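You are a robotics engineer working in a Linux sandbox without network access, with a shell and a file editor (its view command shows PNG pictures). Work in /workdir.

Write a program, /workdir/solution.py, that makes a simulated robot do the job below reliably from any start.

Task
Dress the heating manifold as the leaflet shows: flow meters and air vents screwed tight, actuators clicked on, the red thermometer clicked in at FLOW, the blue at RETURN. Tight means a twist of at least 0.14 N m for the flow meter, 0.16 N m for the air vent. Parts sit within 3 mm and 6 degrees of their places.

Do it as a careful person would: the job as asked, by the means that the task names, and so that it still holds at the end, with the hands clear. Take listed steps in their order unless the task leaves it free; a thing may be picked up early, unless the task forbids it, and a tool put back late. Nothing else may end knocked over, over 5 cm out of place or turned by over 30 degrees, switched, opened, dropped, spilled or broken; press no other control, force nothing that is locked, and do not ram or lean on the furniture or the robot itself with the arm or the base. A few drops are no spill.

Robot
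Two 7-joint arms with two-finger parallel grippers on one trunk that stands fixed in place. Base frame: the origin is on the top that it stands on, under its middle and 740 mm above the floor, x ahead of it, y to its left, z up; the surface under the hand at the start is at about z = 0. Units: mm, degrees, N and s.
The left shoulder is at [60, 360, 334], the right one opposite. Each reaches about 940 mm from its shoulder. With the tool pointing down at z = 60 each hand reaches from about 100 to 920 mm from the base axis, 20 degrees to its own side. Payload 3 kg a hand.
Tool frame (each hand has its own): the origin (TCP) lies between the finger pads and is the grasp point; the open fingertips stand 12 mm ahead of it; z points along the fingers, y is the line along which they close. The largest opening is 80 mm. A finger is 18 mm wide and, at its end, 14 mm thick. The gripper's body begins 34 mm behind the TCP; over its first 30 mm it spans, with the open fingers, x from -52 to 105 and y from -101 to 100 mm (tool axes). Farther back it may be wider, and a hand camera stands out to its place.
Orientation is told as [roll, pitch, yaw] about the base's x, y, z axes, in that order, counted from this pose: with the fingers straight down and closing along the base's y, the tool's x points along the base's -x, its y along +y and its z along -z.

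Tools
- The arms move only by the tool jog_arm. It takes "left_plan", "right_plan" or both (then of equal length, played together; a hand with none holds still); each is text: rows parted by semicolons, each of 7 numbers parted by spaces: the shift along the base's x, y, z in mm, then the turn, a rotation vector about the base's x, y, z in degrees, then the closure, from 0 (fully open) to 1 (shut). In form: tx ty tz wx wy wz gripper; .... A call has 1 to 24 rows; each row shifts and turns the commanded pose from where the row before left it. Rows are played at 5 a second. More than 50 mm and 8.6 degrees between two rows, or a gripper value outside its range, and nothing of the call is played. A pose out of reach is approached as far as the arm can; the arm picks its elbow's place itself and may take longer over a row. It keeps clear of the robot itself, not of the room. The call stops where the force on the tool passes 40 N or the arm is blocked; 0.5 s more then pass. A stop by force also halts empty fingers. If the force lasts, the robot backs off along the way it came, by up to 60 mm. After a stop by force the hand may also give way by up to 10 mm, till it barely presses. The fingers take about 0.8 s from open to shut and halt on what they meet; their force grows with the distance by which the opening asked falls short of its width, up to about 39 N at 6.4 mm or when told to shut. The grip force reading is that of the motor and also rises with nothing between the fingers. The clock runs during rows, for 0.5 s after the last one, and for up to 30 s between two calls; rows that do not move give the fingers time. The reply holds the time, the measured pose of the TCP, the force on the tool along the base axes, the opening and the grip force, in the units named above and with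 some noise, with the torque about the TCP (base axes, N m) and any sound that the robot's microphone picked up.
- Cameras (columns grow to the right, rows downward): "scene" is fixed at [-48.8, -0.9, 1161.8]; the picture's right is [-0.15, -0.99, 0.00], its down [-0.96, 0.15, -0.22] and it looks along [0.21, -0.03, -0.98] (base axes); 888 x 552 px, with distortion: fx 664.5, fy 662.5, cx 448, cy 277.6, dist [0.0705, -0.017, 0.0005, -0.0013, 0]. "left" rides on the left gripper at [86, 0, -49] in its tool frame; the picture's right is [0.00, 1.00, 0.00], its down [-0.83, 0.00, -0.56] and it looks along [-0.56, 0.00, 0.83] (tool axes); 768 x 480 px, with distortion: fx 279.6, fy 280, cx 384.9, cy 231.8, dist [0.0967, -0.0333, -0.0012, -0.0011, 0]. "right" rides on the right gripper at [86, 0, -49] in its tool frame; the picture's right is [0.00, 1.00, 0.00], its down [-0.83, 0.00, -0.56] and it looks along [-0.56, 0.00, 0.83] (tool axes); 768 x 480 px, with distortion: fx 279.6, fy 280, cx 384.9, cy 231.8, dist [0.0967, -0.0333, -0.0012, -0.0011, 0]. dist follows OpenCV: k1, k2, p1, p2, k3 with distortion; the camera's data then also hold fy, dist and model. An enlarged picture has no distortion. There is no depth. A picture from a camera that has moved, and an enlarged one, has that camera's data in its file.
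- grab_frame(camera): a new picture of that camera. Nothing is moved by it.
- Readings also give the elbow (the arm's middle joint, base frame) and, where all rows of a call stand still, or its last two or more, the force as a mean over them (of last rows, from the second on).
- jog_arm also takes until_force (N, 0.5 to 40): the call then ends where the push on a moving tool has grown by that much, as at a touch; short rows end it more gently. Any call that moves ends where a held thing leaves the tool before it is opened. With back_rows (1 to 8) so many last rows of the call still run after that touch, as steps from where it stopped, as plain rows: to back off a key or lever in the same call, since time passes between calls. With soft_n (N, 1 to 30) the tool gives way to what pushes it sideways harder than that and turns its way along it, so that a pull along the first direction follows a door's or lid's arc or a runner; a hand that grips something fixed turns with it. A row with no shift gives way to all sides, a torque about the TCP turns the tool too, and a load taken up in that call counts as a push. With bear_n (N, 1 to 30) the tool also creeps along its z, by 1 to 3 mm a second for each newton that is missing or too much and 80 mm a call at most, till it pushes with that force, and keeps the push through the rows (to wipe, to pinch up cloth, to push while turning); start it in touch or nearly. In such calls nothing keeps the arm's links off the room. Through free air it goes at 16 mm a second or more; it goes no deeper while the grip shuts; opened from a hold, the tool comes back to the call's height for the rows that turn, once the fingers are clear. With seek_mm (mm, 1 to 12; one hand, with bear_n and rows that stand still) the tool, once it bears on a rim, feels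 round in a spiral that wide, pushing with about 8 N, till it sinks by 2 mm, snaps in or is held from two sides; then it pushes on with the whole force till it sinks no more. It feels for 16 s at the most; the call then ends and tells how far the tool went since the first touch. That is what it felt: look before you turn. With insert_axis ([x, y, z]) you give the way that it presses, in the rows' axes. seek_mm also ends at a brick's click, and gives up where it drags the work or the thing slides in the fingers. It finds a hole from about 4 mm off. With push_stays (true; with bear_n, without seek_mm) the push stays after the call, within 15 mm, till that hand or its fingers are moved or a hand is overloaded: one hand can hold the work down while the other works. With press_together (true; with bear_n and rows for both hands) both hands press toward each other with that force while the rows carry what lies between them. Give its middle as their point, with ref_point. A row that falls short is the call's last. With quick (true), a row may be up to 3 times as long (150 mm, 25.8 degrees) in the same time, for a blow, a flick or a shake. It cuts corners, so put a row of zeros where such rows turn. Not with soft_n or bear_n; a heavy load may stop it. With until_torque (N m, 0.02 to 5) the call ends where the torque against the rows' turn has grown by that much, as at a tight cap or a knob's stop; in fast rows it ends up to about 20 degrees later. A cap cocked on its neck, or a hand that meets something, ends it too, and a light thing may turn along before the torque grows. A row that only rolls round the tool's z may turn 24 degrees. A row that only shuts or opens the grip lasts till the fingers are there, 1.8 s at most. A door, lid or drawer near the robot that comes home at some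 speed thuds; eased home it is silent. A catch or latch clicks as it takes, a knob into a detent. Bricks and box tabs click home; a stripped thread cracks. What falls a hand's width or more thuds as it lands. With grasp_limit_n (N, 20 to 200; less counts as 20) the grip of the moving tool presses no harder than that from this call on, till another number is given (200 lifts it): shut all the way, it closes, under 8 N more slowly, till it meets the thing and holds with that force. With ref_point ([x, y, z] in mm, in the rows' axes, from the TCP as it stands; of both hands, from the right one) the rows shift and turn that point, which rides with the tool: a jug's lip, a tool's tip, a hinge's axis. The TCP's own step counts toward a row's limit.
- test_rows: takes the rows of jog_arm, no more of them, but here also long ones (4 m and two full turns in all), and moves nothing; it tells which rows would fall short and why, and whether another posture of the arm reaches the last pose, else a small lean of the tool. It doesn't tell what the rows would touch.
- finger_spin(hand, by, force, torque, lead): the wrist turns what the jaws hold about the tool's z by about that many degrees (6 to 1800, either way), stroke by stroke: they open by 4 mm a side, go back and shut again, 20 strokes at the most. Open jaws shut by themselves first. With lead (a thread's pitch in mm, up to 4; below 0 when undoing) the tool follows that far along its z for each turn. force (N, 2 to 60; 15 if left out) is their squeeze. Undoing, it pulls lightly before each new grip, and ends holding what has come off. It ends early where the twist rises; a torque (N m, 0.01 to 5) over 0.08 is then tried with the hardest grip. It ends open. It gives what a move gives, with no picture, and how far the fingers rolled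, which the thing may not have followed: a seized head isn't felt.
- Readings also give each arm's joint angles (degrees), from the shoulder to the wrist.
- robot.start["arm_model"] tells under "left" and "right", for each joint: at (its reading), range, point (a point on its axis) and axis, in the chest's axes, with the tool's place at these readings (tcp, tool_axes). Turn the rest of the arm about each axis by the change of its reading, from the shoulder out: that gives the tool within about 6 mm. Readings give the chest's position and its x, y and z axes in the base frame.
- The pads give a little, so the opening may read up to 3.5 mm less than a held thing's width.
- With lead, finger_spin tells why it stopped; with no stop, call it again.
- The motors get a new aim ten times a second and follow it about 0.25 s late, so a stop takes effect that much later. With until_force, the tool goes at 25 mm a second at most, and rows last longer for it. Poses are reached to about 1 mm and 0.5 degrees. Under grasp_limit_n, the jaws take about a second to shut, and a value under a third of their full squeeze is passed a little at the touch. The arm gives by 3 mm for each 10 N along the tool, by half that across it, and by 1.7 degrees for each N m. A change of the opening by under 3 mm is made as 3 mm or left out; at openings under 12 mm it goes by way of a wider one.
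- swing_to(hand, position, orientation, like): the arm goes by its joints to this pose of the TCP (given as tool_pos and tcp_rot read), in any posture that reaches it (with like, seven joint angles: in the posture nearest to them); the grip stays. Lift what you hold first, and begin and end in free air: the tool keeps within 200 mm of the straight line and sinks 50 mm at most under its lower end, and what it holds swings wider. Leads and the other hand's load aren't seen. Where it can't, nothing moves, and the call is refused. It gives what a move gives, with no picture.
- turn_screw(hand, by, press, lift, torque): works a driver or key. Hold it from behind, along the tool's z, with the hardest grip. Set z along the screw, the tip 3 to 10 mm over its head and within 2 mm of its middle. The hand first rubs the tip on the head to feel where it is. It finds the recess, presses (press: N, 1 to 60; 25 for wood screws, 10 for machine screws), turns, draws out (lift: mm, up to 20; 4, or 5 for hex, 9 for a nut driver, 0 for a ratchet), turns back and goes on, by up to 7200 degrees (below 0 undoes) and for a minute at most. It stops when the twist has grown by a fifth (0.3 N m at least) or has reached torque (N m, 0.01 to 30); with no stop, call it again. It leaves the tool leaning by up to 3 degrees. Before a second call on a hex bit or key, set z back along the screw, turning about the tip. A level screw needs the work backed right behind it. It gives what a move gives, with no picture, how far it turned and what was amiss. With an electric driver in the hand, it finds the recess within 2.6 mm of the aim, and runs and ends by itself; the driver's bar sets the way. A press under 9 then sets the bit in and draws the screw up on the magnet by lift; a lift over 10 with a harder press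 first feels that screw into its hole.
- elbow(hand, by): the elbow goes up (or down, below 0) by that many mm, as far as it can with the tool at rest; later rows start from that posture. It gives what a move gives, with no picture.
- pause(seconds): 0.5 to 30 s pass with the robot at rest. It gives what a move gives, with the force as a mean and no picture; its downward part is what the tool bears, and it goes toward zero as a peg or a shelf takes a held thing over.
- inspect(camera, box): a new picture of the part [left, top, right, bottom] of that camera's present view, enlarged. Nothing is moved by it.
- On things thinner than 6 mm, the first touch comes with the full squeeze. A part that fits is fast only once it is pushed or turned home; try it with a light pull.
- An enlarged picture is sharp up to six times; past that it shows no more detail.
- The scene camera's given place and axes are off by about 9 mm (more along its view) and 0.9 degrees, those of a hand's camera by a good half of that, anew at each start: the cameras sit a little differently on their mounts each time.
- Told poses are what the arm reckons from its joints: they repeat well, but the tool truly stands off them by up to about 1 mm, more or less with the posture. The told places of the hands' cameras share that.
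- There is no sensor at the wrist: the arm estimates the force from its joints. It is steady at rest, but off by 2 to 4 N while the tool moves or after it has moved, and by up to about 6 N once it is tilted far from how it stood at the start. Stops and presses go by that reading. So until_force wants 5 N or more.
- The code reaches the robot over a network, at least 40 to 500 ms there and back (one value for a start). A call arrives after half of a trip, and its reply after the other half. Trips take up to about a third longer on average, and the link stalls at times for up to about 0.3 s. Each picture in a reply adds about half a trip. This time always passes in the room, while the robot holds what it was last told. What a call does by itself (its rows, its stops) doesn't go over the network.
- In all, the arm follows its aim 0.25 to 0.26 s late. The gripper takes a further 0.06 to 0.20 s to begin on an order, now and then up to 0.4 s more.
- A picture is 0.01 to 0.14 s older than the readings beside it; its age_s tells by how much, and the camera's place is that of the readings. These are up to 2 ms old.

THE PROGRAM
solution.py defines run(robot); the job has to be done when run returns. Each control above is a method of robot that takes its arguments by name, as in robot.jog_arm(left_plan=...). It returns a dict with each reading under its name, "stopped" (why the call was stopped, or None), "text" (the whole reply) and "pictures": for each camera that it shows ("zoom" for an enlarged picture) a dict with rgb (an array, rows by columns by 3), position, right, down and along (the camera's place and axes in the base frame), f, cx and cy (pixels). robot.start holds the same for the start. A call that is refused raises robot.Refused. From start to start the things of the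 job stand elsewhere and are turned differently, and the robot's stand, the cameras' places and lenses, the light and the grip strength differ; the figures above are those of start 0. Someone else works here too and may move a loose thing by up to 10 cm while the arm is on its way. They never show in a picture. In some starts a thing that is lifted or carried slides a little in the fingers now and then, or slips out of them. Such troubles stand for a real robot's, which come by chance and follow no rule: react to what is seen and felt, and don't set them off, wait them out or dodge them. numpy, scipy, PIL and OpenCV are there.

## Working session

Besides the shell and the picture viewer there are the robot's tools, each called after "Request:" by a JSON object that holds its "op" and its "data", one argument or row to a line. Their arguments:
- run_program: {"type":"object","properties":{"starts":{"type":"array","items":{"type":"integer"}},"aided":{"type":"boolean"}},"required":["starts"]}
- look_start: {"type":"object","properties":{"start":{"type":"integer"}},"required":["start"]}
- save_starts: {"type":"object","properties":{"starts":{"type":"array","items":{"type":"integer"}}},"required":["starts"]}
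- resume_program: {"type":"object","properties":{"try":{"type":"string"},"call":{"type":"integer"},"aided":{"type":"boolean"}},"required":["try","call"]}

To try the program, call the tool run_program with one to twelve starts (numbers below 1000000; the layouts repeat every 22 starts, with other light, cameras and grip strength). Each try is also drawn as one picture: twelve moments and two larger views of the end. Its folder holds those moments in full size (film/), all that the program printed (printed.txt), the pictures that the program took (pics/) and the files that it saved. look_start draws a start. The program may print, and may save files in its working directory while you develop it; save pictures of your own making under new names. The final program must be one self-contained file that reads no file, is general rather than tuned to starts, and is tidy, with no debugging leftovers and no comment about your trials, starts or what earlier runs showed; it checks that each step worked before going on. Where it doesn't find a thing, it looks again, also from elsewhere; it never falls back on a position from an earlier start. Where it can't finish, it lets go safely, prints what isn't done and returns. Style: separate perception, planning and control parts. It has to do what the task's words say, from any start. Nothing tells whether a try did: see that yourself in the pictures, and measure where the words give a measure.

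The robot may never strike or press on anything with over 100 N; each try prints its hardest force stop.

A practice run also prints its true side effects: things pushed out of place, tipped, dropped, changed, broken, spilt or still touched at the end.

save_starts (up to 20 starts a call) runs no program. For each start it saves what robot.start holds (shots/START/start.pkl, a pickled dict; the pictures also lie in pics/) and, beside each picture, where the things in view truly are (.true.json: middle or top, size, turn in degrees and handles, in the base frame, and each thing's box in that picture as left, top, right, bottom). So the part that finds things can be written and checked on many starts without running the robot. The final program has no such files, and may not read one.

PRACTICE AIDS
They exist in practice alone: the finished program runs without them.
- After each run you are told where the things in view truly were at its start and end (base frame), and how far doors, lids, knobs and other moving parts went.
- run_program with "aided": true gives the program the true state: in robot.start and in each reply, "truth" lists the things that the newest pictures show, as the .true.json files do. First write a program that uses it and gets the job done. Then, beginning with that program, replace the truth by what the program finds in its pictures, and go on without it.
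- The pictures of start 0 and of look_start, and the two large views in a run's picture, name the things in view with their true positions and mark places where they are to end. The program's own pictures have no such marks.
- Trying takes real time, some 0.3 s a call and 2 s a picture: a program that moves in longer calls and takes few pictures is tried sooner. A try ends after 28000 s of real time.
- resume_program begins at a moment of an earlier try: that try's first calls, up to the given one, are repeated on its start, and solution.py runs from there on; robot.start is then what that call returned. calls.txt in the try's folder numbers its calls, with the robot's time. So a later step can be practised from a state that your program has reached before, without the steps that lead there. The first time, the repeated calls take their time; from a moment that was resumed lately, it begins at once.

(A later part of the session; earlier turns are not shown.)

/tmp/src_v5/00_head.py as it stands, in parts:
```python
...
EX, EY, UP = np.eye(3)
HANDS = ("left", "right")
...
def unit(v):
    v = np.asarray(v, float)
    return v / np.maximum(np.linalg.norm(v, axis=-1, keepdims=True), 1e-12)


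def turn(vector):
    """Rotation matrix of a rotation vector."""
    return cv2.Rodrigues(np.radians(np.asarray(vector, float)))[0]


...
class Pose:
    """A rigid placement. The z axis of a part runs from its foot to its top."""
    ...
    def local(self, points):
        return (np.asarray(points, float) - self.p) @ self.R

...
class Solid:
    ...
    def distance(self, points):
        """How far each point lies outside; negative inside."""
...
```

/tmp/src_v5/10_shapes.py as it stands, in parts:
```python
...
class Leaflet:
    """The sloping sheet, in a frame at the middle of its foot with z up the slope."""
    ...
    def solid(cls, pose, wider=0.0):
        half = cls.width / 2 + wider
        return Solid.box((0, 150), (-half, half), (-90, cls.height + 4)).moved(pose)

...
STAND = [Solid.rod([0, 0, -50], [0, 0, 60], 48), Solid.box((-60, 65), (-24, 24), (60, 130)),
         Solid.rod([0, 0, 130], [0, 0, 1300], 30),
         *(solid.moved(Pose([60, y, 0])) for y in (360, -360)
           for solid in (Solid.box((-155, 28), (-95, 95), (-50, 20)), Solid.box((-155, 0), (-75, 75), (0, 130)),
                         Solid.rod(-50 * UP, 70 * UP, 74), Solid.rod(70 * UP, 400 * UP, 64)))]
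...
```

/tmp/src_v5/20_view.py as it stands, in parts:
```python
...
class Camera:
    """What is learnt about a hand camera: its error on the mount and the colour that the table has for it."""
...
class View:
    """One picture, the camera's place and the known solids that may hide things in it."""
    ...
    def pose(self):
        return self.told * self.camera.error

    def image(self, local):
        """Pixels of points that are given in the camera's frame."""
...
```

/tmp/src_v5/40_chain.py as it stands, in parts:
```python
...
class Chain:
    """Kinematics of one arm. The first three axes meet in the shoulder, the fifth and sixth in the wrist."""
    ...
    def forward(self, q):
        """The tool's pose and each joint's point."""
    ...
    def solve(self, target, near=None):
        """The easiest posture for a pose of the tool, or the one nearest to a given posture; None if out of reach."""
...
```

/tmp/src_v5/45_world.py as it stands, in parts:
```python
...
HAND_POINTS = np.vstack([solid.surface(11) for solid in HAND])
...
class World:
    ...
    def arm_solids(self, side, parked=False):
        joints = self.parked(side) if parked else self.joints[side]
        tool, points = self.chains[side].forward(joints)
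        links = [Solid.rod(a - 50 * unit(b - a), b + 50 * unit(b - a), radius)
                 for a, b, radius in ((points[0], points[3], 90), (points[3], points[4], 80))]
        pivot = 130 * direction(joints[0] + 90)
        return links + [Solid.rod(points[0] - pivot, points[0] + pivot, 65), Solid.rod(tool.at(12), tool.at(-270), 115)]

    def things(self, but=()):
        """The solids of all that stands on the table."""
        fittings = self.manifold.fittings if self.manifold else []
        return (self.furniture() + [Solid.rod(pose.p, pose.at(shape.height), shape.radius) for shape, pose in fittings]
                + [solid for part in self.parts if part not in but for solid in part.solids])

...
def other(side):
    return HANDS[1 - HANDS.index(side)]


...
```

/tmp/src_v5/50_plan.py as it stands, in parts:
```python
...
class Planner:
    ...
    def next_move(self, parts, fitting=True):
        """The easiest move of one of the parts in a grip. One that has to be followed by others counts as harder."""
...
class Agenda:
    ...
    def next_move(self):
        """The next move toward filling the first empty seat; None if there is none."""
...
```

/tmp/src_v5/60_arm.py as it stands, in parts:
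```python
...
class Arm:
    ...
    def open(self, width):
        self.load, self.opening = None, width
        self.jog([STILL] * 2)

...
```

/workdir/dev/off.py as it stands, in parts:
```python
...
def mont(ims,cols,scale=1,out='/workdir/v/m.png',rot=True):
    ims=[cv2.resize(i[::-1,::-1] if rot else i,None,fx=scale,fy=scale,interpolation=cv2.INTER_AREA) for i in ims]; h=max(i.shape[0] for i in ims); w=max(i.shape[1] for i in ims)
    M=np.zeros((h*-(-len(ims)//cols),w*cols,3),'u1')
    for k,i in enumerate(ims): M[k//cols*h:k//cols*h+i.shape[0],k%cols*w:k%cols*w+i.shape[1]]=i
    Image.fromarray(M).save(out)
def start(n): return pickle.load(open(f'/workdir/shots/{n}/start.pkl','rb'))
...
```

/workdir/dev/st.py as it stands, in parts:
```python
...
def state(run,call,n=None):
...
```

```bash
cd /workdir; export OMP_NUM_THREADS=1 OPENBLAS_NUM_THREADS=1; cat dev/off.py; head -3 runs/044_start55/calls.txt; grep -n "leant" runs/035_start27/log.txt runs/037_start48/log.txt | cut -c1-260; grep MOVE runs/044_start55/log.txt | head -8;  grep MOVE runs/044_start59/log.txt | awk '{n=substr($1,2)+0} n>520&&n<600'; ls runs/044_start55/*.pkl | head; ls runs/044_start59/*.pkl
```

```text
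"""offline helpers"""
import glob,json,os,pickle,time,sys
from PIL import Image
exec(''.join(open(f).read() for f in sorted(glob.glob('/workdir/src/[0-8]*.py'))))
np.set_printoptions(precision=2,suppress=True,linewidth=170)
def pic(f):
    j=json.load(open(f[:-4]+'.json')); j['rgb']=np.array(Image.open(f).convert('RGB')); return j
def load(f,cam,screens=(),opening=80):
    v=View(pic(f),cam); tool=v.told*HAND_CAMERA.inverse(); v.name=os.path.basename(f)
    v.screens=[s.moved(tool) for s in fingers(opening)+HAND[:1]]+STAND+list(screens); return v
def draw(v,bodies,solids=(),gamma=.8,up=1):
    im=(255*(v.rgb/255.)**gamma).astype('u1'); im=cv2.resize(im,None,fx=up,fy=up,interpolation=cv2.INTER_CUBIC)
    def dots(P,col):
        px,seen=v.look(P)
        for u in (px[seen]+.5)*up-.5: cv2.circle(im,(int(u[0]*16),int(u[1]*16)),10,col,-1,cv2.LINE_AA,4)
    for shape,pose in bodies: dots(shape.edges(pose,v.pose.p,max(1,3/up/v.scale(pose.p)))[0],(0,255,0))
    for s in solids:
        P=s.surface(4); L=np.abs(s.pose.local(P))/s.half
        dots(P[(((L>.999).sum(1)>=2) if not s.cylinder else (L[:,2]>.999)&(np.hypot(L[:,0],L[:,1])>.99))&(P[:,2]>-1)],(255,0,255))
    return im
def mont(ims,cols,scale=1,out='/workdir/v/m.png',rot=True):
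    ims=[cv2.resize(i[::-1,::-1] if rot else i,None,fx=scale,fy=scale,interpolation=cv2.INTER_AREA) for i in ims]; h=max(i.shape[0] for i in ims); w=max(i.shape[1] for i in ims)
    M=np.zeros((h*-(-len(ims)//cols),w*cols,3),'u1')
    for k,i in enumerate(ims): M[k//cols*h:k//cols*h+i.shape[0],k%cols*w:k%cols*w+i.shape[1]]=i
    Image.fromarray(M).save(out)
def start(n): return pickle.load(open(f'/workdir/shots/{n}/start.pkl','rb'))
class Fake:
    """kinematic stand-in for the robot"""
    class Refused(Exception): pass
    def __init__(s,n):
        s.start=start(n); s.r={k:v for k,v in s.start.items() if k not in('pictures','arm_model')}; s.n=0
        s.ch={h:Chain(s.start['arm_model'][h],Pose(s.start['chest position'],np.transpose(s.start['chest axes']))) for h in HANDS}
    def swing_to(s,hand,position,orientation,like):
        s.n+=1; s.r=dict(s.r); s.r.update({hand+'_tool_pos':position,hand+'_tcp_rot':orientation,hand+'_joint angles':like}); return s.r
    def jog_arm(s,**k): return s.r
    def grab_frame(s,camera): print('   pic',camera,np.round(s.r[camera+'_tool_pos']),np.round(s.r[camera+'_tcp_rot']),np.round(s.r[camera+'_joint angles']),s.n); return {'pictures':s.start['pictures']}
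    def inspect(s,camera,box): return {'pictures':{'zoom':s.start['pictures'][camera]}}
def survey_of(d):
    """calibrated views of a survey run"""
    cams={h:Camera() for h in HANDS}; W=[];Z=[]; last=None
    for f in sorted(glob.glob(d+'/pics/*.png')):
        k=f[:-4].split('_')[-1]
        if '/000_' in f or k=='scene': continue
        if k=='zoom': Z.append(load(f,cams[last]))
        else: last=k; W.append(load(f,cams[k]))
    Z=Z[:-1]
    for h in HANDS: learn_table(cams[h],[v for v in W if v.camera is cams[h]])
    m0=find_manifold(W); ms={h:calibrate(c,[v for v in W+Z if v.camera is c],m0) for h,c in cams.items()}
    for h in HANDS: cams[h].m=ms[h]
    a,b=ms.values(); m=Manifold(Pose((a.pose.p+b.pose.p)/2,turn(UP*(heading_of(a.pose.R[:,0]+b.pose.R[:,0])))))
    for v in W+Z: v.screens+=m.solids; v.__dict__.pop('depth',None)
    lf=find_leaflet(W,m)
    for v in W+Z: v.screens.append(Leaflet.solid(lf)); v.__dict__.pop('depth',None)
    return W,Z,m,lf,cams,pickle.load(open(d+'/truth.pkl','rb'))
def cached(d):
    f='/tmp/cache_'+os.path.basename(d)+'.pkl'
    if not os.path.exists(f):
        W,Z,m,lf,cams,T=survey_of(d); pickle.dump(([(v.name,[h for h in HANDS if cams[h] is v.camera][0]) for v in W+Z],len(W),(m.pose.p,m.pose.R),(lf.p,lf.R),{h:(c.error.p,c.error.R,c.table) for h,c in cams.items()},T),open(f,'wb'))
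    names,n,m,lf,cs,T=pickle.load(open(f,'rb')); m=Manifold(Pose(*m)); lf=Pose(*lf); cams={h:Camera() for h in HANDS}
    for h,c in cams.items(): c.error=Pose(*cs[h][:2]); c.table=cs[h][2]
    V=[load(d+'/pics/'+k,cams[h],m.solids+[Leaflet.solid(lf)]) for k,h in names]
    return V[:n],V[n:],m,lf,cams,T
SURVEYS=sorted(glob.glob('/workdir/runs/019_*')+glob.glob('/workdir/runs/020_*'))
def truth_error(kind,pose,T):
    c=[t for t in T if kind.name in t['name']]
    if not c: return None
    t=min(c,key=lambda t:np.linalg.norm(kind.middle(pose)-t['centre'])); d=kind.middle(pose)-t['centre']
    return d,angle_between(pose.axis,direction(t['yaw'],t['tilt']))
def found(d):
    return [([k for k in KINDS if k.name==n][0],Pose(p,R)) for n,p,R in pickle.load(open('/tmp/found_'+os.path.basename(d)+'.pkl','rb'))]
def crop(v,k,P,size=200,r=55,dots=True):
    c=k.middle(P); u=v.look(c[None])[0][0]; h=r*v.scale(c); up=size/2/h
    A=np.array([[up,0,size/2-up*u[0]],[0,up,size/2-up*u[1]]])
    im=cv2.warpAffine((255*(v.rgb/255.)**.8).astype('u1'),A,(size,size),flags=cv2.INTER_CUBIC)
    if dots:
        px,seen=v.look(k.edges(P,v.pose.p,r*8/size)[0])
        for w in px[seen]@A[:,:2].T+A[:,2]: cv2.circle(im,(int(w[0]*16),int(w[1]*16)),8,(0,255,0),-1,cv2.LINE_AA,4)
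    return im
1 4.0 s swing_to
2 5.2 s swing_to
3 6.0 s jog_arm
runs/035_start27/log.txt:1294:[1303] * swing_to r  t=2473 [ 165.6 -557.4  136.1] F [-0.4 -4.  -1.4] w 31.5 q7 -8.2 T -0.4 the right wrist leant on something, up to 91 N | hardest press of base, trunk or arm so far: 65 N | stopped (right hand): the force on the
runs/035_start27/log.txt:1296:[1304] * swing_to r  t=2474 [ 165.7 -557.9  165. ] F [-1.5 -0.9 -0.7] w 31.5 q7 -9.2 T -0.3 the right wrist leant on something, up to 25 N | hardest press of base, trunk or arm so far: 65 N | stopped (right hand): the force on the
runs/035_start27/log.txt:1332:[1335] * swing_to r  t=2524 [ 163.9 -558.2  141.5] F [-0.8 -2.8 -1.2] w 30.9 q7 -8.2 T -0.14 the right wrist leant on something, up to 55 N | hardest press of base, trunk or arm so far: 65 N | stopped (right hand): the arm was blo
runs/035_start27/log.txt:1334:[1336] * swing_to r  t=2524 [ 163.4 -557.6  151.7] F [-0.1 -1.6 -1.3] w 30.9 q7 -8.5 T -0.34 the right wrist leant on something, up to 14 N | hardest press of base, trunk or arm so far: 65 N | stopped (right hand): the arm was blo
runs/035_start27/log.txt:1370:[1367] * swing_to r  t=2575 [ 161.9 -557.7  139.8] F [ 1.8 -5.9  1. ] w 30.9 q7 -8.7 T -0.39 the right wrist leant on something, up to 107 N | hardest press of base, trunk or arm so far: 65 N | stopped (right hand): the arm was bl
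runs/035_start27/log.txt:1372:[1368] * swing_to r  t=2576 [ 160.7 -556.7  149.2] F [-0.4 -3.  -1.6] w 30.9 q7 -9.4 T -0.16 the right wrist leant on something, up to 29 N | hardest press of base, trunk or arm so far: 65 N | stopped (right hand): the arm was blo
runs/035_start27/log.txt:1374:[1369] * swing_to r  t=2578 [ 342.4 -554.5  138.9] F [-0.4 -2.5  1.6] w 30.9 q7 -18.4 T -0.14 the right wrist leant on something, up to 5 N | hardest press of base, trunk or arm so far: 65 N
runs/035_start27/log.txt:1400:[1391] * swing_to r  t=2616 [ 164.6 -559.5  122.7] F [-0.9 -1.3 -2.1] w 30.9 q7 -8.0 T -0.08 the right wrist leant on something, up to 63 N | hardest press of base, trunk or arm so far: 65 N | stopped (right hand): the force on th
runs/035_start27/log.txt:1402:[1392] * swing_to r  t=2618 [ 347.5 -502.7  220. ] F [-0.7  0.  -0.5] w 30.9 q7 -4.4 T 0.0 the right wrist leant on something, up to 16 N | hardest press of base, trunk or arm so far: 65 N
runs/035_start27/log.txt:1435:[1421] * swing_to r  t=2664 [ 158.8 -557.7  140.3] F [-1.1 -3.5 -2.4] w 31.2 q7 -8.4 T -0.37 the right wrist leant on something, up to 57 N | hardest press of base, trunk or arm so far: 65 N | stopped (right hand): the arm was blo
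runs/035_start27/log.txt:1440:[1425] * swing_to r  t=2672 [ 537.8 -150.3  134.3] F [-0.4 -1.9 -1.4] w 30.9 q7 26.9 T -0.03 the right wrist leant on something, up to 145 N | hardest press of base, trunk or arm so far: 130 N | stopped (right hand): the arm was b
runs/035_start27/log.txt:1523:[1504] * swing_to l  t=2796 [483.8 259.5 171. ] F [-0.4 -3.8  0.6] w 39.3 q7 14.9 T -0.21 the left wrist leant on something, up to 54 N | hardest press of base, trunk or arm so far: 130 N | stopped (left hand): the force on the to
runs/035_start27/log.txt:1525:[1505] * swing_to l  t=2797 [491.8 256.6 171.5] F [-1.1 -3.8  0.9] w 39.3 q7 15.6 T -0.02 the left wrist leant on something, up to 39 N | hardest press of base, trunk or arm so far: 130 N | stopped (left hand): the arm was blocked
runs/035_start27/log.txt:1527:[1506] * swing_to l  t=2798 [500.7 253.5 167.6] F [ 0.9 -2.9  0.5] w 39.3 q7 16.2 T -0.09 the left wrist leant on something, up to 74 N | hardest press of base, trunk or arm so far: 130 N | stopped (left hand): the arm was blocked
runs/037_start48/log.txt:710:[723] * jog_arm r {'until_force': 12} t=1569 [ 429.5 -549.2   35.8] F [-0.1  4.4  0.1] w 39.8 q7 -9.5 T 0.37 the right forearm leant on something, up to 5 N
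[51] MOVE locking collar ^ right hook [160.3 295.8   8. ] tilt 0 -> [190.3 347.8   8. ] cost 3.0 2.3 cpu 71
[70] MOVE locking collar ^ right hook [160.6 297.3   8. ] tilt 0 -> [205.6 375.3   8. ] cost 3.1 2.1 cpu 80
[89] MOVE locking collar ^ right hook [160.6 297.2   8. ] tilt 0 -> [212.6 327.2   8. ] cost 3.6 2.4 cpu 89
[104] MOVE air vent ~ right pinch9 [468.1 -42.9  16. ] tilt 90 -> [ 530. -400.   16.] cost 0.8 0.2 cpu 91
[124] MOVE flow meter 1 right h44 t0 s0 r0 [390.3 361.   28. ] tilt 0 -> [374.2 135.3  94.5] cost 0.1 0.1 cpu 92
[176] MOVE flow meter ^ right h42 t72 s0 r0 [494.4 337.1  11. ] tilt 97 -> [480. 400.  28.] cost 0.9 0.6 cpu 94
[210] MOVE flow meter ^ right h42 t72 s0 r0 [495.1 339.1  11. ] tilt 97 -> [ 430. -400.   28.] cost 0.8 0.4 cpu 96
[231] MOVE flow meter 2 right h44 t0 s0 r0 [ 430.1 -399.    28. ] tilt 0 -> [374.2  85.3  94.5] cost 0.1 0.1 cpu 97
[564] MOVE air vent ^ right h34 t70 s0 r0 [ 576.1 -499.4   16. ] tilt 90 -> [430. 300.  27.] cost 0.9 0.6 cpu 94
[588] MOVE air vent at RETURN left h37 t0 s0 r0 [431.  300.7  27. ] tilt 0 -> [ 284.4 -179.4   93.5] cost 0.1 0.1 cpu 96
runs/044_start55/state0070.pkl
runs/044_start55/state0089.pkl
runs/044_start55/state0104.pkl
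runs/044_start55/state0124.pkl
runs/044_start55/state0176.pkl
runs/044_start55/state0210.pkl
runs/044_start55/state0231.pkl
runs/044_start55/state0282.pkl
runs/044_start55/state0300.pkl
runs/044_start55/state0318.pkl
runs/044_start59/state0070.pkl
runs/044_start59/state0119.pkl
runs/044_start59/state0140.pkl
runs/044_start59/state0190.pkl
runs/044_start59/state0209.pkl
runs/044_start59/state0231.pkl
runs/044_start59/state0253.pkl
runs/044_start59/state0275.pkl
runs/044_start59/state0291.pkl
runs/044_start59/state0307.pkl
runs/044_start59/state0324.pkl
runs/044_start59/state0344.pkl
runs/044_start59/state0363.pkl
runs/044_start59/state0415.pkl
runs/044_start59/state0433.pkl
runs/044_start59/state0455.pkl
runs/044_start59/state0515.pkl
runs/044_start59/state0564.pkl
runs/044_start59/state0588.pkl
runs/044_start59/state0640.pkl
runs/044_start59/state0659.pkl
runs/044_start59/state0679.pkl
runs/044_start59/state0700.pkl
runs/044_start59/state0718.pkl
runs/044_start59/state0741.pkl
runs/044_start59/state0762.pkl
runs/044_start59/state0780.pkl
runs/044_start59/state0801.pkl
runs/044_start59/state0820.pkl
runs/044_start59/state0841.pkl
runs/044_start59/state0865.pkl
runs/044_start59/state0887.pkl
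runs/044_start59/state0910.pkl
runs/044_start59/state0933.pkl
runs/044_start59/state0956.pkl
runs/044_start59/state0979.pkl
runs/044_start59/state1009.pkl
runs/044_start59/state1085.pkl
runs/044_start59/state1105.pkl
runs/044_start59/state1133.pkl
runs/044_start59/state1156.pkl
runs/044_start59/state1175.pkl
runs/044_start59/world.pkl
```

```bash
cd /workdir; export OMP_NUM_THREADS=1 OPENBLAS_NUM_THREADS=1; cat > /tmp/a.py <<'E'
exec(open('/workdir/dev/st.py').read())
for run,call in (('044_start55',176),('044_start59',564)):
    w,A=state(run,call); mv=A.next_move(); print(run,mv.side,mv.grip,mv.put.tool.p,mv.put.joints)
    ch=w.chains[mv.side]; q=ch.solve(mv.put.tool,mv.put.joints)
    for qq in (mv.put.joints,q):
        tool,P=ch.forward(qq); print(qq,'elbow',P[3],'wrist',P[4],'flange',P[6],'tool',tool.p,tool.axis)
        L=np.linspace(P[3],P[4],7); print('leaflet',w.leaflet.p,'dist',Leaflet.solid(w.leaflet).distance(L))
        print('other arm',np.min([s.distance(L) for s in w.arm_solids(other(mv.side),True)],0))
        print('stand',np.min([s.distance(L) for s in STAND],0))
        print('things',np.min([s.distance(L) for s in w.things()],0))
        print(L)
E
python3 /tmp/a.py; sed -n 690,712p runs/037_start48/log.txt | cut -c1-170
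```

```text
044_start55 right Grip(width=16, height=42, tilt=np.float64(72.0), ahead=np.float64(7.607647776016368), release=0, skew=np.float64(0.0), roll=np.float64(0.0)) [473.2  397.53  44.35] [  66.38   67.06    0.95   59.34 -101.87   45.45  -56.25]
[  66.38   67.06    0.95   59.34 -101.87   45.45  -56.25] elbow [188.3  -63.39 381.24] wrist [327.41 266.62 219.78] flange [383.84 364.98 140.2 ] tool [473.21 397.52 109.31] [ 0.89  0.33 -0.31]
leaflet [519.79  54.22   0.  ] dist [478.57 444.62 410.68 376.73 342.78 308.83 274.89]
other arm [300.02 253.45 215.51 191.79 188.03 198.51 211.08]
stand [168.68 181.65 209.25 247.15 236.38 221.77 219.25]
things [168.68 181.65 209.25 210.91 174.65 156.7  149.47]
[[188.3  -63.39 381.24]
 [211.48  -8.39 354.33]
 [234.67  46.61 327.42]
 [257.86 101.61 300.51]
 [281.04 156.61 273.6 ]
 [304.23 211.61 246.69]
 [327.41 266.62 219.78]]
[  66.7    77.41    0.49   49.77 -102.31   45.42  -55.12] elbow [188.55 -59.99 322.45] wrist [327.49 267.68 156.14] flange [383.84 364.98  75.2 ] tool [473.21 397.51  44.31] [ 0.89  0.33 -0.31]
leaflet [519.79  54.22   0.  ] dist [448.93 414.61 380.28 345.96 311.63 277.31 242.99]
other arm [294.64 252.22 220.48 204.74 208.85 228.75 249.3 ]
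stand [167.86 181.78 209.97 235.75 235.23 221.11 218.98]
things [167.86 181.78 192.08 161.55 125.12  98.61  97.47]
[[188.55 -59.99 322.45]
 [211.71  -5.37 294.73]
 [234.87  49.24 267.01]
 [258.02 103.85 239.29]
 [281.18 158.46 211.57]
 [304.34 213.07 183.86]
 [327.49 267.68 156.14]]
044_start59 right Grip(width=32, height=34, tilt=np.float64(70.0), ahead=np.float64(3.1375632463563363), release=0, skew=np.float64(0.0), roll=np.float64(0.0)) [427.23 298.99  35.07] [  67.29   47.91    0.54   93.48 -112.21   48.82  -38.12]
[  67.29   47.91    0.54   93.48 -112.21   48.82  -38.12] elbow [171.18 -92.36 484.58] wrist [285.27 189.53 235.99] flange [338.96 266.81 134.35] tool [427.23 299.   100.1 ] [ 0.88  0.32 -0.34]
leaflet [511.35  -9.16   0.  ] dist [538.16 500.23 462.31 424.38 386.45 348.53 310.6 ]
other arm [344.18 294.13 248.9  211.33 186.35 179.89 194.46]
stand [164.51 165.53 179.22 203.34 235.07 235.71 218.5 ]
things [164.51 165.53 179.22 203.34 234.56 194.14 168.03]
[[171.18 -92.36 484.58]
 [190.19 -45.38 443.15]
 [209.21   1.6  401.72]
 [228.23  48.58 360.28]
 [247.24  95.57 318.85]
 [266.26 142.55 277.42]
 [285.27 189.53 235.99]]
[  67.9    56.45    0.07   88.2  -114.39   50.02  -34.12] elbow [176.17 -73.72 439.88] wrist [284.74 194.62 174.39] flange [338.96 266.81  69.35] tool [427.23 299.    35.1 ] [ 0.88  0.32 -0.34]
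leaflet [511.35  -9.16   0.  ] dist [511.19 472.69 434.19 395.69 357.18 318.68 280.18]
other arm [316.17 270.74 231.66 202.87 189.9  196.75 222.19]
stand [160.98 166.42 182.94 208.25 239.89 230.7  215.03]
things [160.98 166.42 182.94 208.25 178.78 138.32 119.84]
[[176.17 -73.72 439.88]
 [194.27 -29.   395.63]
 [212.36  15.73 351.38]
 [230.46  60.45 307.13]
 [248.55 105.17 262.89]
 [266.65 149.89 218.64]
 [284.74 194.62 174.39]]
[704]   locate_fitted adapter ring d=[ 0.  -0.1  0.1] ang=0.2 s=0.67
[704] MOVE actuator ^ right h35 t70 s0 r0 [ 431.6 -517.5   20.5] tilt 90 -> [ 430.  -550.    26.5] cost 0.5 0.1 cpu 117
[705]   swing_to l  t=1541 [543.  -67.9 459.1] F [-1.8  0.9  0.6] w 47.4 q7 -15.0 T 0.15 
[706]   swing_to l  t=1544 [386.4 388.6 915.4] F [-0.7  0.6  1.9] w 47.4 q7 -89.4 T 0.29 
[707]   jog_arm r  t=1546 [ 385.1 -331.9  915.2] F [ 1.1  0.3 -0.9] w 55.0 q7 -89.8 T -0.15 
[708]   swing_to r  t=1548 [ 611.5 -430.5  498.2] F [0.6 1.6 1.4] w 55.0 q7 -110.7 T -0.12 
[709]   swing_to r  t=1550 [ 427.1 -524.9   85.5] F [1.1 1.4 0.2] w 55.0 q7 -132.6 T -0.02 
[710]   jog_arm r  t=1551 [ 427.2 -524.8   85.5] F [1.  1.2 0.4] w 55.0 q7 -132.6 T -0.04 
[711]   locate_resting actuator d=[0.3 1.  0. ] ang=0.2 s=0.85
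[712]   jog_arm r  t=1552 [ 427.4 -523.9   77.9] F [-0.5  3.3  1.2] w 55.0 q7 -134.3 T -0.24 
[713] * jog_arm r {'until_force': 14} t=1555 [ 427.3 -523.8   20.6] F [0.6 1.7 2.5] w 55.0 q7 -146.1 T -0.17 
[714] * jog_arm r {'grasp_limit_n': 200} t=1557 [ 427.2 -523.7   20.6] F [0.5 2.  2.8] w 39.8 q7 -146.1 T -0.17 
[715]   jog_arm r  t=1558 [ 427.4 -523.4   85.6] F [0.6 1.4 0. ] w 39.8 q7 -131.9 T -0.18 
[716]   swing_to r  t=1560 [ 461.5 -475.9   72.5] F [-1.5  3.6 -0.5] w 39.8 q7 -93.1 T -0.18 
[717]   swing_to r  t=1562 [ 444.9 -483.2   70.5] F [1.5 4.5 0. ] w 39.8 q7 -53.6 T 0.04 
[718]   swing_to r  t=1563 [ 429.7 -542.4   95.4] F [0.2 4.1 1.3] w 39.8 q7 -15.1 T 0.21 
[719]   swing_to r  t=1564 [ 430.5 -549.9  100. ] F [0.2 4.3 1.8] w 39.8 q7 -11.3 T 0.14 
[720]   jog_arm r  t=1565 [ 430.3 -550.1  100. ] F [0.1 4.2 1.5] w 39.8 q7 -11.3 T 0.12 
[721]   locate_held d=[-1.3 -0.7  0.2] ang=[-0.1  0.8 -0.2] s=0.87
[722]   jog_arm r  t=1567 [ 429.4 -549.4   61. ] F [-1.2  5.6  0.1] w 39.8 q7 -9.9 T 0.39 
[723] * jog_arm r {'until_force': 12} t=1569 [ 429.5 -549.2   35.8] F [-0.1  4.4  0.1] w 39.8 q7 -9.5 T 0.37 the right forearm leant on something, up to 5 N
[724]   jog_arm r  t=1570 [ 429.4 -549.3   35.8] F [-0.3  4.4  0.6] w 55.0 q7 -9.5 T 0.36 
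[725]   jog_arm r  t=1572 [ 429.7 -549.6  100. ] F [-0.6  2.9  2.1] w 55.0 q7 -10.9 T 0.11 
```

```bash
cd /workdir; export OMP_NUM_THREADS=1 OPENBLAS_NUM_THREADS=1; cat > /tmp/a.py <<'E'
exec(open('/workdir/dev/st.py').read())
def fk(self,q):
    R, shift, points, axes = np.eye(3), np.zeros(3), np.empty((7, 3)), np.empty((7,3))
    for i, change in enumerate(q - self.zero):
        points[i] = R @ self.points[i] + shift; axes[i]=R@self.axes[i]
        R = R @ turn(self.axes[i] * change)
        shift = points[i] - R @ self.points[i]
    return Pose(shift, R) * self.tool, points, axes
s=start(0); ch={h:Chain(s['arm_model'][h],Pose(s['chest position'],np.transpose(s['chest axes']))) for h in HANDS}
c=ch['right']; t,P,A=fk(c,np.zeros(7)); print(P,A,t.p,t.R,c.low,c.high)
def balls(c,q,sg=1):
    t,P,A=fk(c,q); B=[]
    B+=[(P[1]+k*A[1],58) for k in (-72,0,72)]
    B+=[(P[1]+k*A[2],60) for k in (120,190,256)]
    B+=[(P[3]+k*A[3],56) for k in (-57,0,57)]
    B+=[(P[4]+a*A[4]+sg*b*A[5],r) for a,b,r in ((-324,0,56),(-275,0,58),(-220,0,55),(-180,-50,42),(-125,-80,36),(-65,-88,40),(0,-80,52),(0,-30,55),(0,0,54))]
    B+=[(P[6]+k*A[6],48) for k in (-36,0,60)]
    return B
ims=[]
for n in (0,7):
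    s=start(n); ch={h:Chain(s['arm_model'][h],Pose(s['chest position'],np.transpose(s['chest axes']))) for h in HANDS}
    v=View(s['pictures']['scene'],Camera()); im=v.rgb.copy()
    for h in HANDS:
        for p,r in balls(ch[h],np.array(s[h+'_joint angles'])):
            l=v.pose.local(p); d=unit(l); a=unit(np.cross(d,EX)); b=np.cross(d,a); ph=np.linspace(0,6.283,40)[:,None]
            px=v.image(l+r*(a*np.cos(ph)+b*np.sin(ph))); cv2.polylines(im,[np.int32(px)],True,(255,0,0),1)
    ims.append(im)
mont(ims,1,rot=False)
E
python3 /tmp/a.py
```

```text
[[  60.   -360.2   334.1 ]
 [  60.   -360.2   334.1 ]
 [  60.05 -360.25  650.12]
 [ 142.51 -360.14  650.15]
 [  60.08 -360.2  1034.15]
 [  60.08 -360.2  1034.15]
 [ -27.93 -360.16 1141.13]] [[ 0.  0.  1.]
 [-0.  1.  0.]
 [ 0.  0.  1.]
 [-0.  1.  0.]
 [ 0. -0.  1.]
 [ 0.  1.  0.]
 [ 0. -0.  1.]] [ -27.98 -360.17 1241.14] [[ 1.  0.  0.]
 [-0.  1. -0.]
 [-0.  0.  1.]] [-160.  -95. -160.   10. -160.  -29. -205.] [160.  95. 160. 170. 160. 175. 115.]
```

View /workdir/v/m.png

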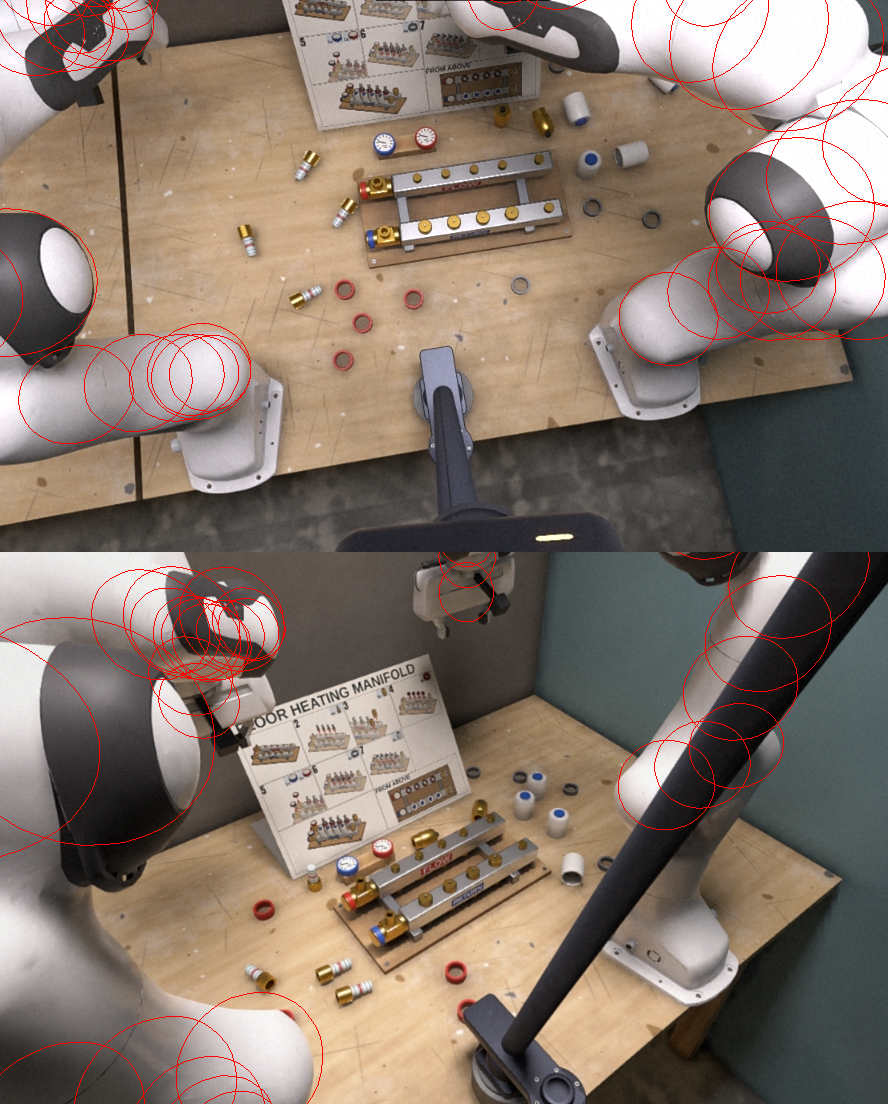

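```bash
cd /workdir; export OMP_NUM_THREADS=1 OPENBLAS_NUM_THREADS=1; cat > /tmp/a.py <<'E'
exec(open('/workdir/dev/st.py').read())
def fk(self,q):
    R, shift, points, axes = np.eye(3), np.zeros(3), np.empty((7, 3)), np.empty((7,3))
    for i, change in enumerate(q - self.zero):
        points[i] = R @ self.points[i] + shift; axes[i]=R@self.axes[i]
        R = R @ turn(self.axes[i] * change)
        shift = points[i] - R @ self.points[i]
    return Pose(shift, R) * self.tool, points, axes
def balls(c,q,sg=1):
    t,P,A=fk(c,q); B=[]
    B+=[(P[1]+k*A[2],60) for k in (190,256)]
    B+=[(P[3]+k*A[3],56) for k in (-57,0,57)]
    B+=[(P[4]+a*A[4]+sg*b*A[5],r) for a,b,r in ((-324,0,56),(-275,0,58),(-220,0,55),(-180,50,42),(-125,80,36),(-65,88,40),(0,80,52),(0,30,55),(0,0,54))]
    B+=[(P[6]+k*A[6],48) for k in (-36,0,60)]
    return np.array([b[0] for b in B]),np.array([b[1] for b in B])
def rep(w,q,side='right'):
    for sg in (1,-1):
        B,R=balls(w.chains[side],q,sg); S=[s for s in w.things() if s not in STAND]
        D=np.array([s.distance(B)-R for s in S]); i,j=np.unravel_index(D.argmin(),D.shape); print('  sign',sg,'gap %.1f'%D.min(),'ball',j,B[j],'solid',S[i].pose.p,S[i].half)
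for run,call,z in (('044_start55',176,77.3),('044_start59',564,37.4),('037_start48',704,35.8)):
    w,A=state(run,call); mv=A.next_move(); ch=w.chains[mv.side]; print(run,mv.put.tool.p); q=ch.solve(Pose([*mv.put.tool.p[:2],z],mv.put.tool.R),mv.put.joints); print(q); rep(w,q)
w,A=state('044_start58',900); print(w.manifold.pose.p)
for q in ([-95.9,67.4,81.4,157.7,-45.1,104.4,44.6],[-57.7,7.8,-2.3,152.3,0.4,90.1,-0.5],[-60.7,-4.2,-9.8,162.9,11,80.7,5.9]): print(q); rep(w,np.array(q))
E
python3 /tmp/a.py; grep -n leant runs/046_start58/log.txt | cut -c1-250 | head -30
```

```text
044_start55 [473.2  397.53  44.35]
[  66.82   71.77    0.2    55.29 -101.95   45.29  -55.25]
  sign 1 gap 0.1 ball 11 [324.   217.76 126.42] solid [284.19 204.26  76.3 ] [9.  9.  9.8]
  sign -1 gap 49.1 ball 16 [437.46 384.49  89.61] solid [508.54 346.35  12.97] [12. 12. 11.]
044_start59 [427.23 298.99  35.07]
[  67.86   56.13    0.11   88.43 -114.33   49.99  -34.25]
  sign 1 gap -1.5 ball 11 [292.91 127.05 134.3 ] solid [284.19 104.59  76.3 ] [9.  9.  9.8]
  sign -1 gap 67.4 ball 13 [284.76 194.45 176.61] solid [284.19 104.59  76.3 ] [9.  9.  9.8]
037_start48 [ 430.2  -550.     35.07]
[-17.93  49.81  -0.26  99.2  -17.16  99.56  -9.5 ]
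  sign 1 gap -16.9 ball 11 [ 599.55 -456.53  175.67] solid [ 649.86 -219.28   58.63] [ 75. 215. 201.]
  sign -1 gap -12.7 ball 16 [ 467.81 -550.02   49.41] solid [ 432.35 -516.23   20.5 ] [20.5 20.5 25. ]
[283.87 -65.23   0.  ]
[-95.9, 67.4, 81.4, 157.7, -45.1, 104.4, 44.6]
  sign 1 gap -14.6 ball 2 [ 100.02 -683.97  392.09] solid [ 284.36 -995.23  975.  ] [ 900.  270. 1025.]
  sign -1 gap -14.6 ball 2 [ 100.02 -683.97  392.09] solid [ 284.36 -995.23  975.  ] [ 900.  270. 1025.]
[-57.7, 7.8, -2.3, 152.3, 0.4, 90.1, -0.5]
  sign 1 gap 23.0 ball 13 [ 226.44 -648.3   303.05] solid [ 284.36 -995.23  975.  ] [ 900.  270. 1025.]
  sign -1 gap -14.6 ball 11 [ 156.92 -687.87  303.3 ] solid [ 284.36 -995.23  975.  ] [ 900.  270. 1025.]
[-60.7, -4.2, -9.8, 162.9, 11, 80.7, 5.9]
  sign 1 gap 51.7 ball 13 [ 152.18 -619.6   327.24] solid [ 284.36 -995.23  975.  ] [ 900.  270. 1025.]
  sign -1 gap 40.9 ball 11 [  73.48 -632.41  320.73] solid [ 284.36 -995.23  975.  ] [ 900.  270. 1025.]
3:[3] * swing_to r  t=7 [ 144.3 -505.5  149.8] F [ 0.8 -0.4 -0.5] w 79.9 q7 -0.5 T 0.06 the right wrist leant on something, up to 36 N | stopped (right hand): the arm was blocked (hand on something outside); the commanded pose is now the measured one
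5:[6] * swing_to r  t=10 [ 144.3 -505.5  150.2] F [ 0.8 -0.3 -0.7] w 0.0 q7 -0.5 T 0.08 the right wrist leant on something, up to 26 N
6:[7] * jog_arm r  t=11 [ 144.3 -505.5  150.1] F [ 0.8 -0.3 -0.8] w 0.0 q7 -0.5 T 0.08 the right wrist leant on something, up to 25 N
7:[9] * swing_to r  t=13 [ 144.6 -507.3  149.8] F [ 0.6 -0.4 -0.9] w 0.0 q7 -0.1 T 0.14 the right wrist leant on something, up to 23 N
13:[18] * swing_to r  t=22 [ 144.7 -483.7  147.7] F [ 0.9 -1.2  0.5] w 0.0 q7 5.9 T -0.02 the right wrist leant on something, up to 82 N | hardest press of base, trunk or arm so far: 50 N | stopped (right hand): the arm was blocked; the commanded pos
14:[19] * swing_to r  t=24 [ 145.2 -495.6  149.7] F [-0.2  0.5 -0.5] w 0.0 q7 6.2 T -0.04 the right wrist leant on something, up to 19 N | hardest press of base, trunk or arm so far: 50 N | stopped (right hand): the arm was blocked (hand on something
15:[20] * swing_to r  t=25 [ 145.3 -495.3  150.2] F [-0.1 -0.2 -0.8] w 0.0 q7 6.3 T 0.02 the right wrist leant on something, up to 40 N | hardest press of base, trunk or arm so far: 50 N | stopped (right hand): the arm was blocked (hand on something 
16:[21] * swing_to r  t=26 [ 144.8 -506.9  149.8] F [-1.4  1.4  0.5] w 0.0 q7 -5.9 T 0.08 the right wrist leant on something, up to 10 N | hardest press of base, trunk or arm so far: 50 N
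104:[107] * swing_to r  t=136 [ 208.2 -351.6  128.7] F [ 1.   2.9 -1.4] w 60.3 q7 44.8 T 0.45 the right forearm leant on something, up to 209 N | hardest press of base, trunk or arm so far: 192 N | stopped (right hand): the arm was blocked (forearm o
105:[108] * swing_to r  t=140 [ 208.6 -348.2  131.3] F [-0.8  1.9  0. ] w 60.3 q7 45.6 T 0.28 the right forearm leant on something, up to 345 N | hardest press of base, trunk or arm so far: 333 N | stopped (right hand): the arm was blocked; the comma
106:[109] * swing_to r  t=147 [ 204.9 -339.2  131.4] F [-0.6  0.3 -0.3] w 60.3 q7 44.4 T 0.14 the right forearm leant on something, up to 429 N | hardest press of base, trunk or arm so far: 412 N | stopped (right hand): the arm was blocked (forearm o
107:[110] * swing_to r  t=150 [ 198.5 -333.   131.5] F [-0.6 -0.5 -0.1] w 60.3 q7 43.4 T 0.05 the right forearm leant on something, up to 304 N | hardest press of base, trunk or arm so far: 412 N | stopped (right hand): the arm was blocked (forearm o
108:[111] * swing_to r  t=152 [ 196.7 -328.8  131.7] F [-0.3 -0.3 -0.6] w 60.3 q7 42.8 T 0.13 the right forearm leant on something, up to 258 N | hardest press of base, trunk or arm so far: 412 N | stopped (right hand): the arm was blocked (forearm o
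109:[112] * swing_to r  t=156 [ 193.1 -322.8  134. ] F [-0.3  0.9  0.2] w 60.3 q7 42.2 T 0.22 the right forearm leant on something, up to 281 N | hardest press of base, trunk or arm so far: 412 N | stopped (right hand): the arm was blocked (forearm o
110:[113] * swing_to r  t=157 [ 193.2 -323.5  132.3] F [-0.4  1.8  0.3] w 60.3 q7 42.2 T 0.31 the right forearm leant on something, up to 143 N | hardest press of base, trunk or arm so far: 412 N | stopped (right hand): the arm was blocked; the comma
```

```bash
cd /workdir; export OMP_NUM_THREADS=1 OPENBLAS_NUM_THREADS=1; sed -i 's/for k in (-36,0,60)/for k in (-143,-107,-50)/' /tmp/a.py; cat >> /tmp/a.py <<'E'
for q in ([-95.9,67.4,81.4,157.7,-45.1,104.4,44.6],[-57.7,7.8,-2.3,152.3,0.4,90.1,-0.5],[-60.7,-4.2,-9.8,162.9,11,80.7,5.9]):
    t,P,A=fk(w.chains['right'],np.array(q)); print(t.p,t.axis,t.R[:,0]); print(P[3:],A[3]); H=t(HAND_POINTS); print('hand ymin',H[:,1].min())
E
python3 /tmp/a.py | tail -32; sed -n 1,17p runs/046_start58/log.txt | cut -c1-330
```

```text
037_start48 [ 430.2  -550.     35.07]
[-17.93  49.81  -0.26  99.2  -17.16  99.56  -9.5 ]
  sign 1 gap -16.9 ball 11 [ 599.55 -456.53  175.67] solid [ 649.86 -219.28   58.63] [ 75. 215. 201.]
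  sign -1 gap 14.6 ball 14 [ 658.57 -550.02  118.84] solid [953.24 234.51 975.  ] [ 232.5 1200.  1025. ]
[283.87 -65.23   0.  ]
[-95.9, 67.4, 81.4, 157.7, -45.1, 104.4, 44.6]
  sign 1 gap -14.6 ball 2 [ 100.02 -683.97  392.09] solid [ 284.36 -995.23  975.  ] [ 900.  270. 1025.]
  sign -1 gap -14.6 ball 2 [ 100.02 -683.97  392.09] solid [ 284.36 -995.23  975.  ] [ 900.  270. 1025.]
[-57.7, 7.8, -2.3, 152.3, 0.4, 90.1, -0.5]
  sign 1 gap -26.6 ball 14 [ 257.7  -703.8   232.44] solid [ 284.36 -995.23  975.  ] [ 900.  270. 1025.]
  sign -1 gap -26.6 ball 14 [ 257.7  -703.8   232.44] solid [ 284.36 -995.23  975.  ] [ 900.  270. 1025.]
[-60.7, -4.2, -9.8, 162.9, 11, 80.7, 5.9]
  sign 1 gap -15.8 ball 14 [ 168.87 -693.11  269.27] solid [ 284.36 -995.23  975.  ] [ 900.  270. 1025.]
  sign -1 gap -15.8 ball 14 [ 168.87 -693.11  269.27] solid [ 284.36 -995.23  975.  ] [ 900.  270. 1025.]
[ 208.11 -353.71  128.7 ] [-0.84 -0.11 -0.54] [-0.52 -0.13  0.84]
[[ 110.72 -663.31  444.12]
 [ 358.51 -401.04  289.13]
 [ 358.51 -401.04  289.13]
 [ 291.8  -343.12  182.41]] [0.19 0.36 0.91]
hand ymin -452.423930623189
[ 144.44 -505.19  150.12] [-0.47  0.82 -0.34] [-0.17  0.29  0.94]
[[ 123.74 -467.13  635.98]
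 [ 226.44 -648.3   303.05]
 [ 226.44 -648.3   303.05]
 [ 191.03 -586.93  184.  ]] [ 0.87  0.5  -0.01]
hand ymin -705.6237864755456
[ 144.89 -483.91  147.99] [-0.1   0.86 -0.5 ] [-0.05  0.5   0.87]
[[  76.07 -417.48  655.2 ]
 [ 152.18 -619.6   327.24]
 [ 152.18 -619.6   327.24]
 [ 154.73 -570.    197.9 ]] [0.94 0.33 0.01]
hand ymin -690.1313055156448
[1]   swing_to l  t=3 [385.5 388.1 915.4] F [ 1.3 -2.6  4.6] w 79.9 q7 -89.3 T 0.2 
[2]   swing_to r  t=5 [ 270.5 -514.   175.4] F [0.9 0.8 0.9] w 79.9 q7 4.5 T 0.17 
[3] * swing_to r  t=7 [ 144.3 -505.5  149.8] F [ 0.8 -0.4 -0.5] w 79.9 q7 -0.5 T 0.06 the right wrist leant on something, up to 36 N | stopped (right hand): the arm was blocked (hand on something outside); the commanded pose is now the measured one
[4]   jog_arm r  t=9 [ 144.4 -505.6  149.8] F [ 0.7 -0.4 -0.6] w 0.0 q7 -0.5 T 0.05 
[6] * swing_to r  t=10 [ 144.3 -505.5  150.2] F [ 0.8 -0.3 -0.7] w 0.0 q7 -0.5 T 0.08 the right wrist leant on something, up to 26 N
[7] * jog_arm r  t=11 [ 144.3 -505.5  150.1] F [ 0.8 -0.3 -0.8] w 0.0 q7 -0.5 T 0.08 the right wrist leant on something, up to 25 N
[9] * swing_to r  t=13 [ 144.6 -507.3  149.8] F [ 0.6 -0.4 -0.9] w 0.0 q7 -0.1 T 0.14 the right wrist leant on something, up to 23 N
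[10]   jog_arm r  t=14 [ 144.7 -507.3  149.9] F [ 0.7 -0.5 -0.9] w 0.0 q7 -0.1 T 0.15 
[12]   swing_to r  t=15 [ 144.7 -507.3  149.9] F [ 0.6 -0.4 -0.8] w 0.0 q7 -0.1 T 0.13 
[13]   jog_arm r  t=16 [ 144.7 -507.3  149.8] F [ 0.7 -0.5 -0.8] w 47.0 q7 -0.1 T 0.13 
[15]   swing_to r  t=18 [ 145.1 -507.7  149.6] F [-1.5  1.2 -0.2] w 47.0 q7 -6.0 T 0.02 
[16]   jog_arm r  t=20 [ 145.  -507.8  149.5] F [-1.5  1.1 -0.1] w 0.0 q7 -6.0 T 0.02 
[18] * swing_to r  t=22 [ 144.7 -483.7  147.7] F [ 0.9 -1.2  0.5] w 0.0 q7 5.9 T -0.02 the right wrist leant on something, up to 82 N | hardest press of base, trunk or arm so far: 50 N | stopped (right hand): the arm was blocked; the commanded pose is now the measured one
[19] * swing_to r  t=24 [ 145.2 -495.6  149.7] F [-0.2  0.5 -0.5] w 0.0 q7 6.2 T -0.04 the right wrist leant on something, up to 19 N | hardest press of base, trunk or arm so far: 50 N | stopped (right hand): the arm was blocked (hand on something outside); the commanded pose is now the measured one
[20] * swing_to r  t=25 [ 145.3 -495.3  150.2] F [-0.1 -0.2 -0.8] w 0.0 q7 6.3 T 0.02 the right wrist leant on something, up to 40 N | hardest press of base, trunk or arm so far: 50 N | stopped (right hand): the arm was blocked (hand on something outside); the commanded pose is now the measured one
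[21] * swing_to r  t=26 [ 144.8 -506.9  149.8] F [-1.4  1.4  0.5] w 0.0 q7 -5.9 T 0.08 the right wrist leant on something, up to 10 N | hardest press of base, trunk or arm so far: 50 N
[22] * jog_arm r  t=28 [ 144.7 -507.1  149.7] F [-1.3  1.4  0.4] w 59.4 q7 -5.9 T 0.05 hardest press of base, trunk or arm so far: 50 N
```

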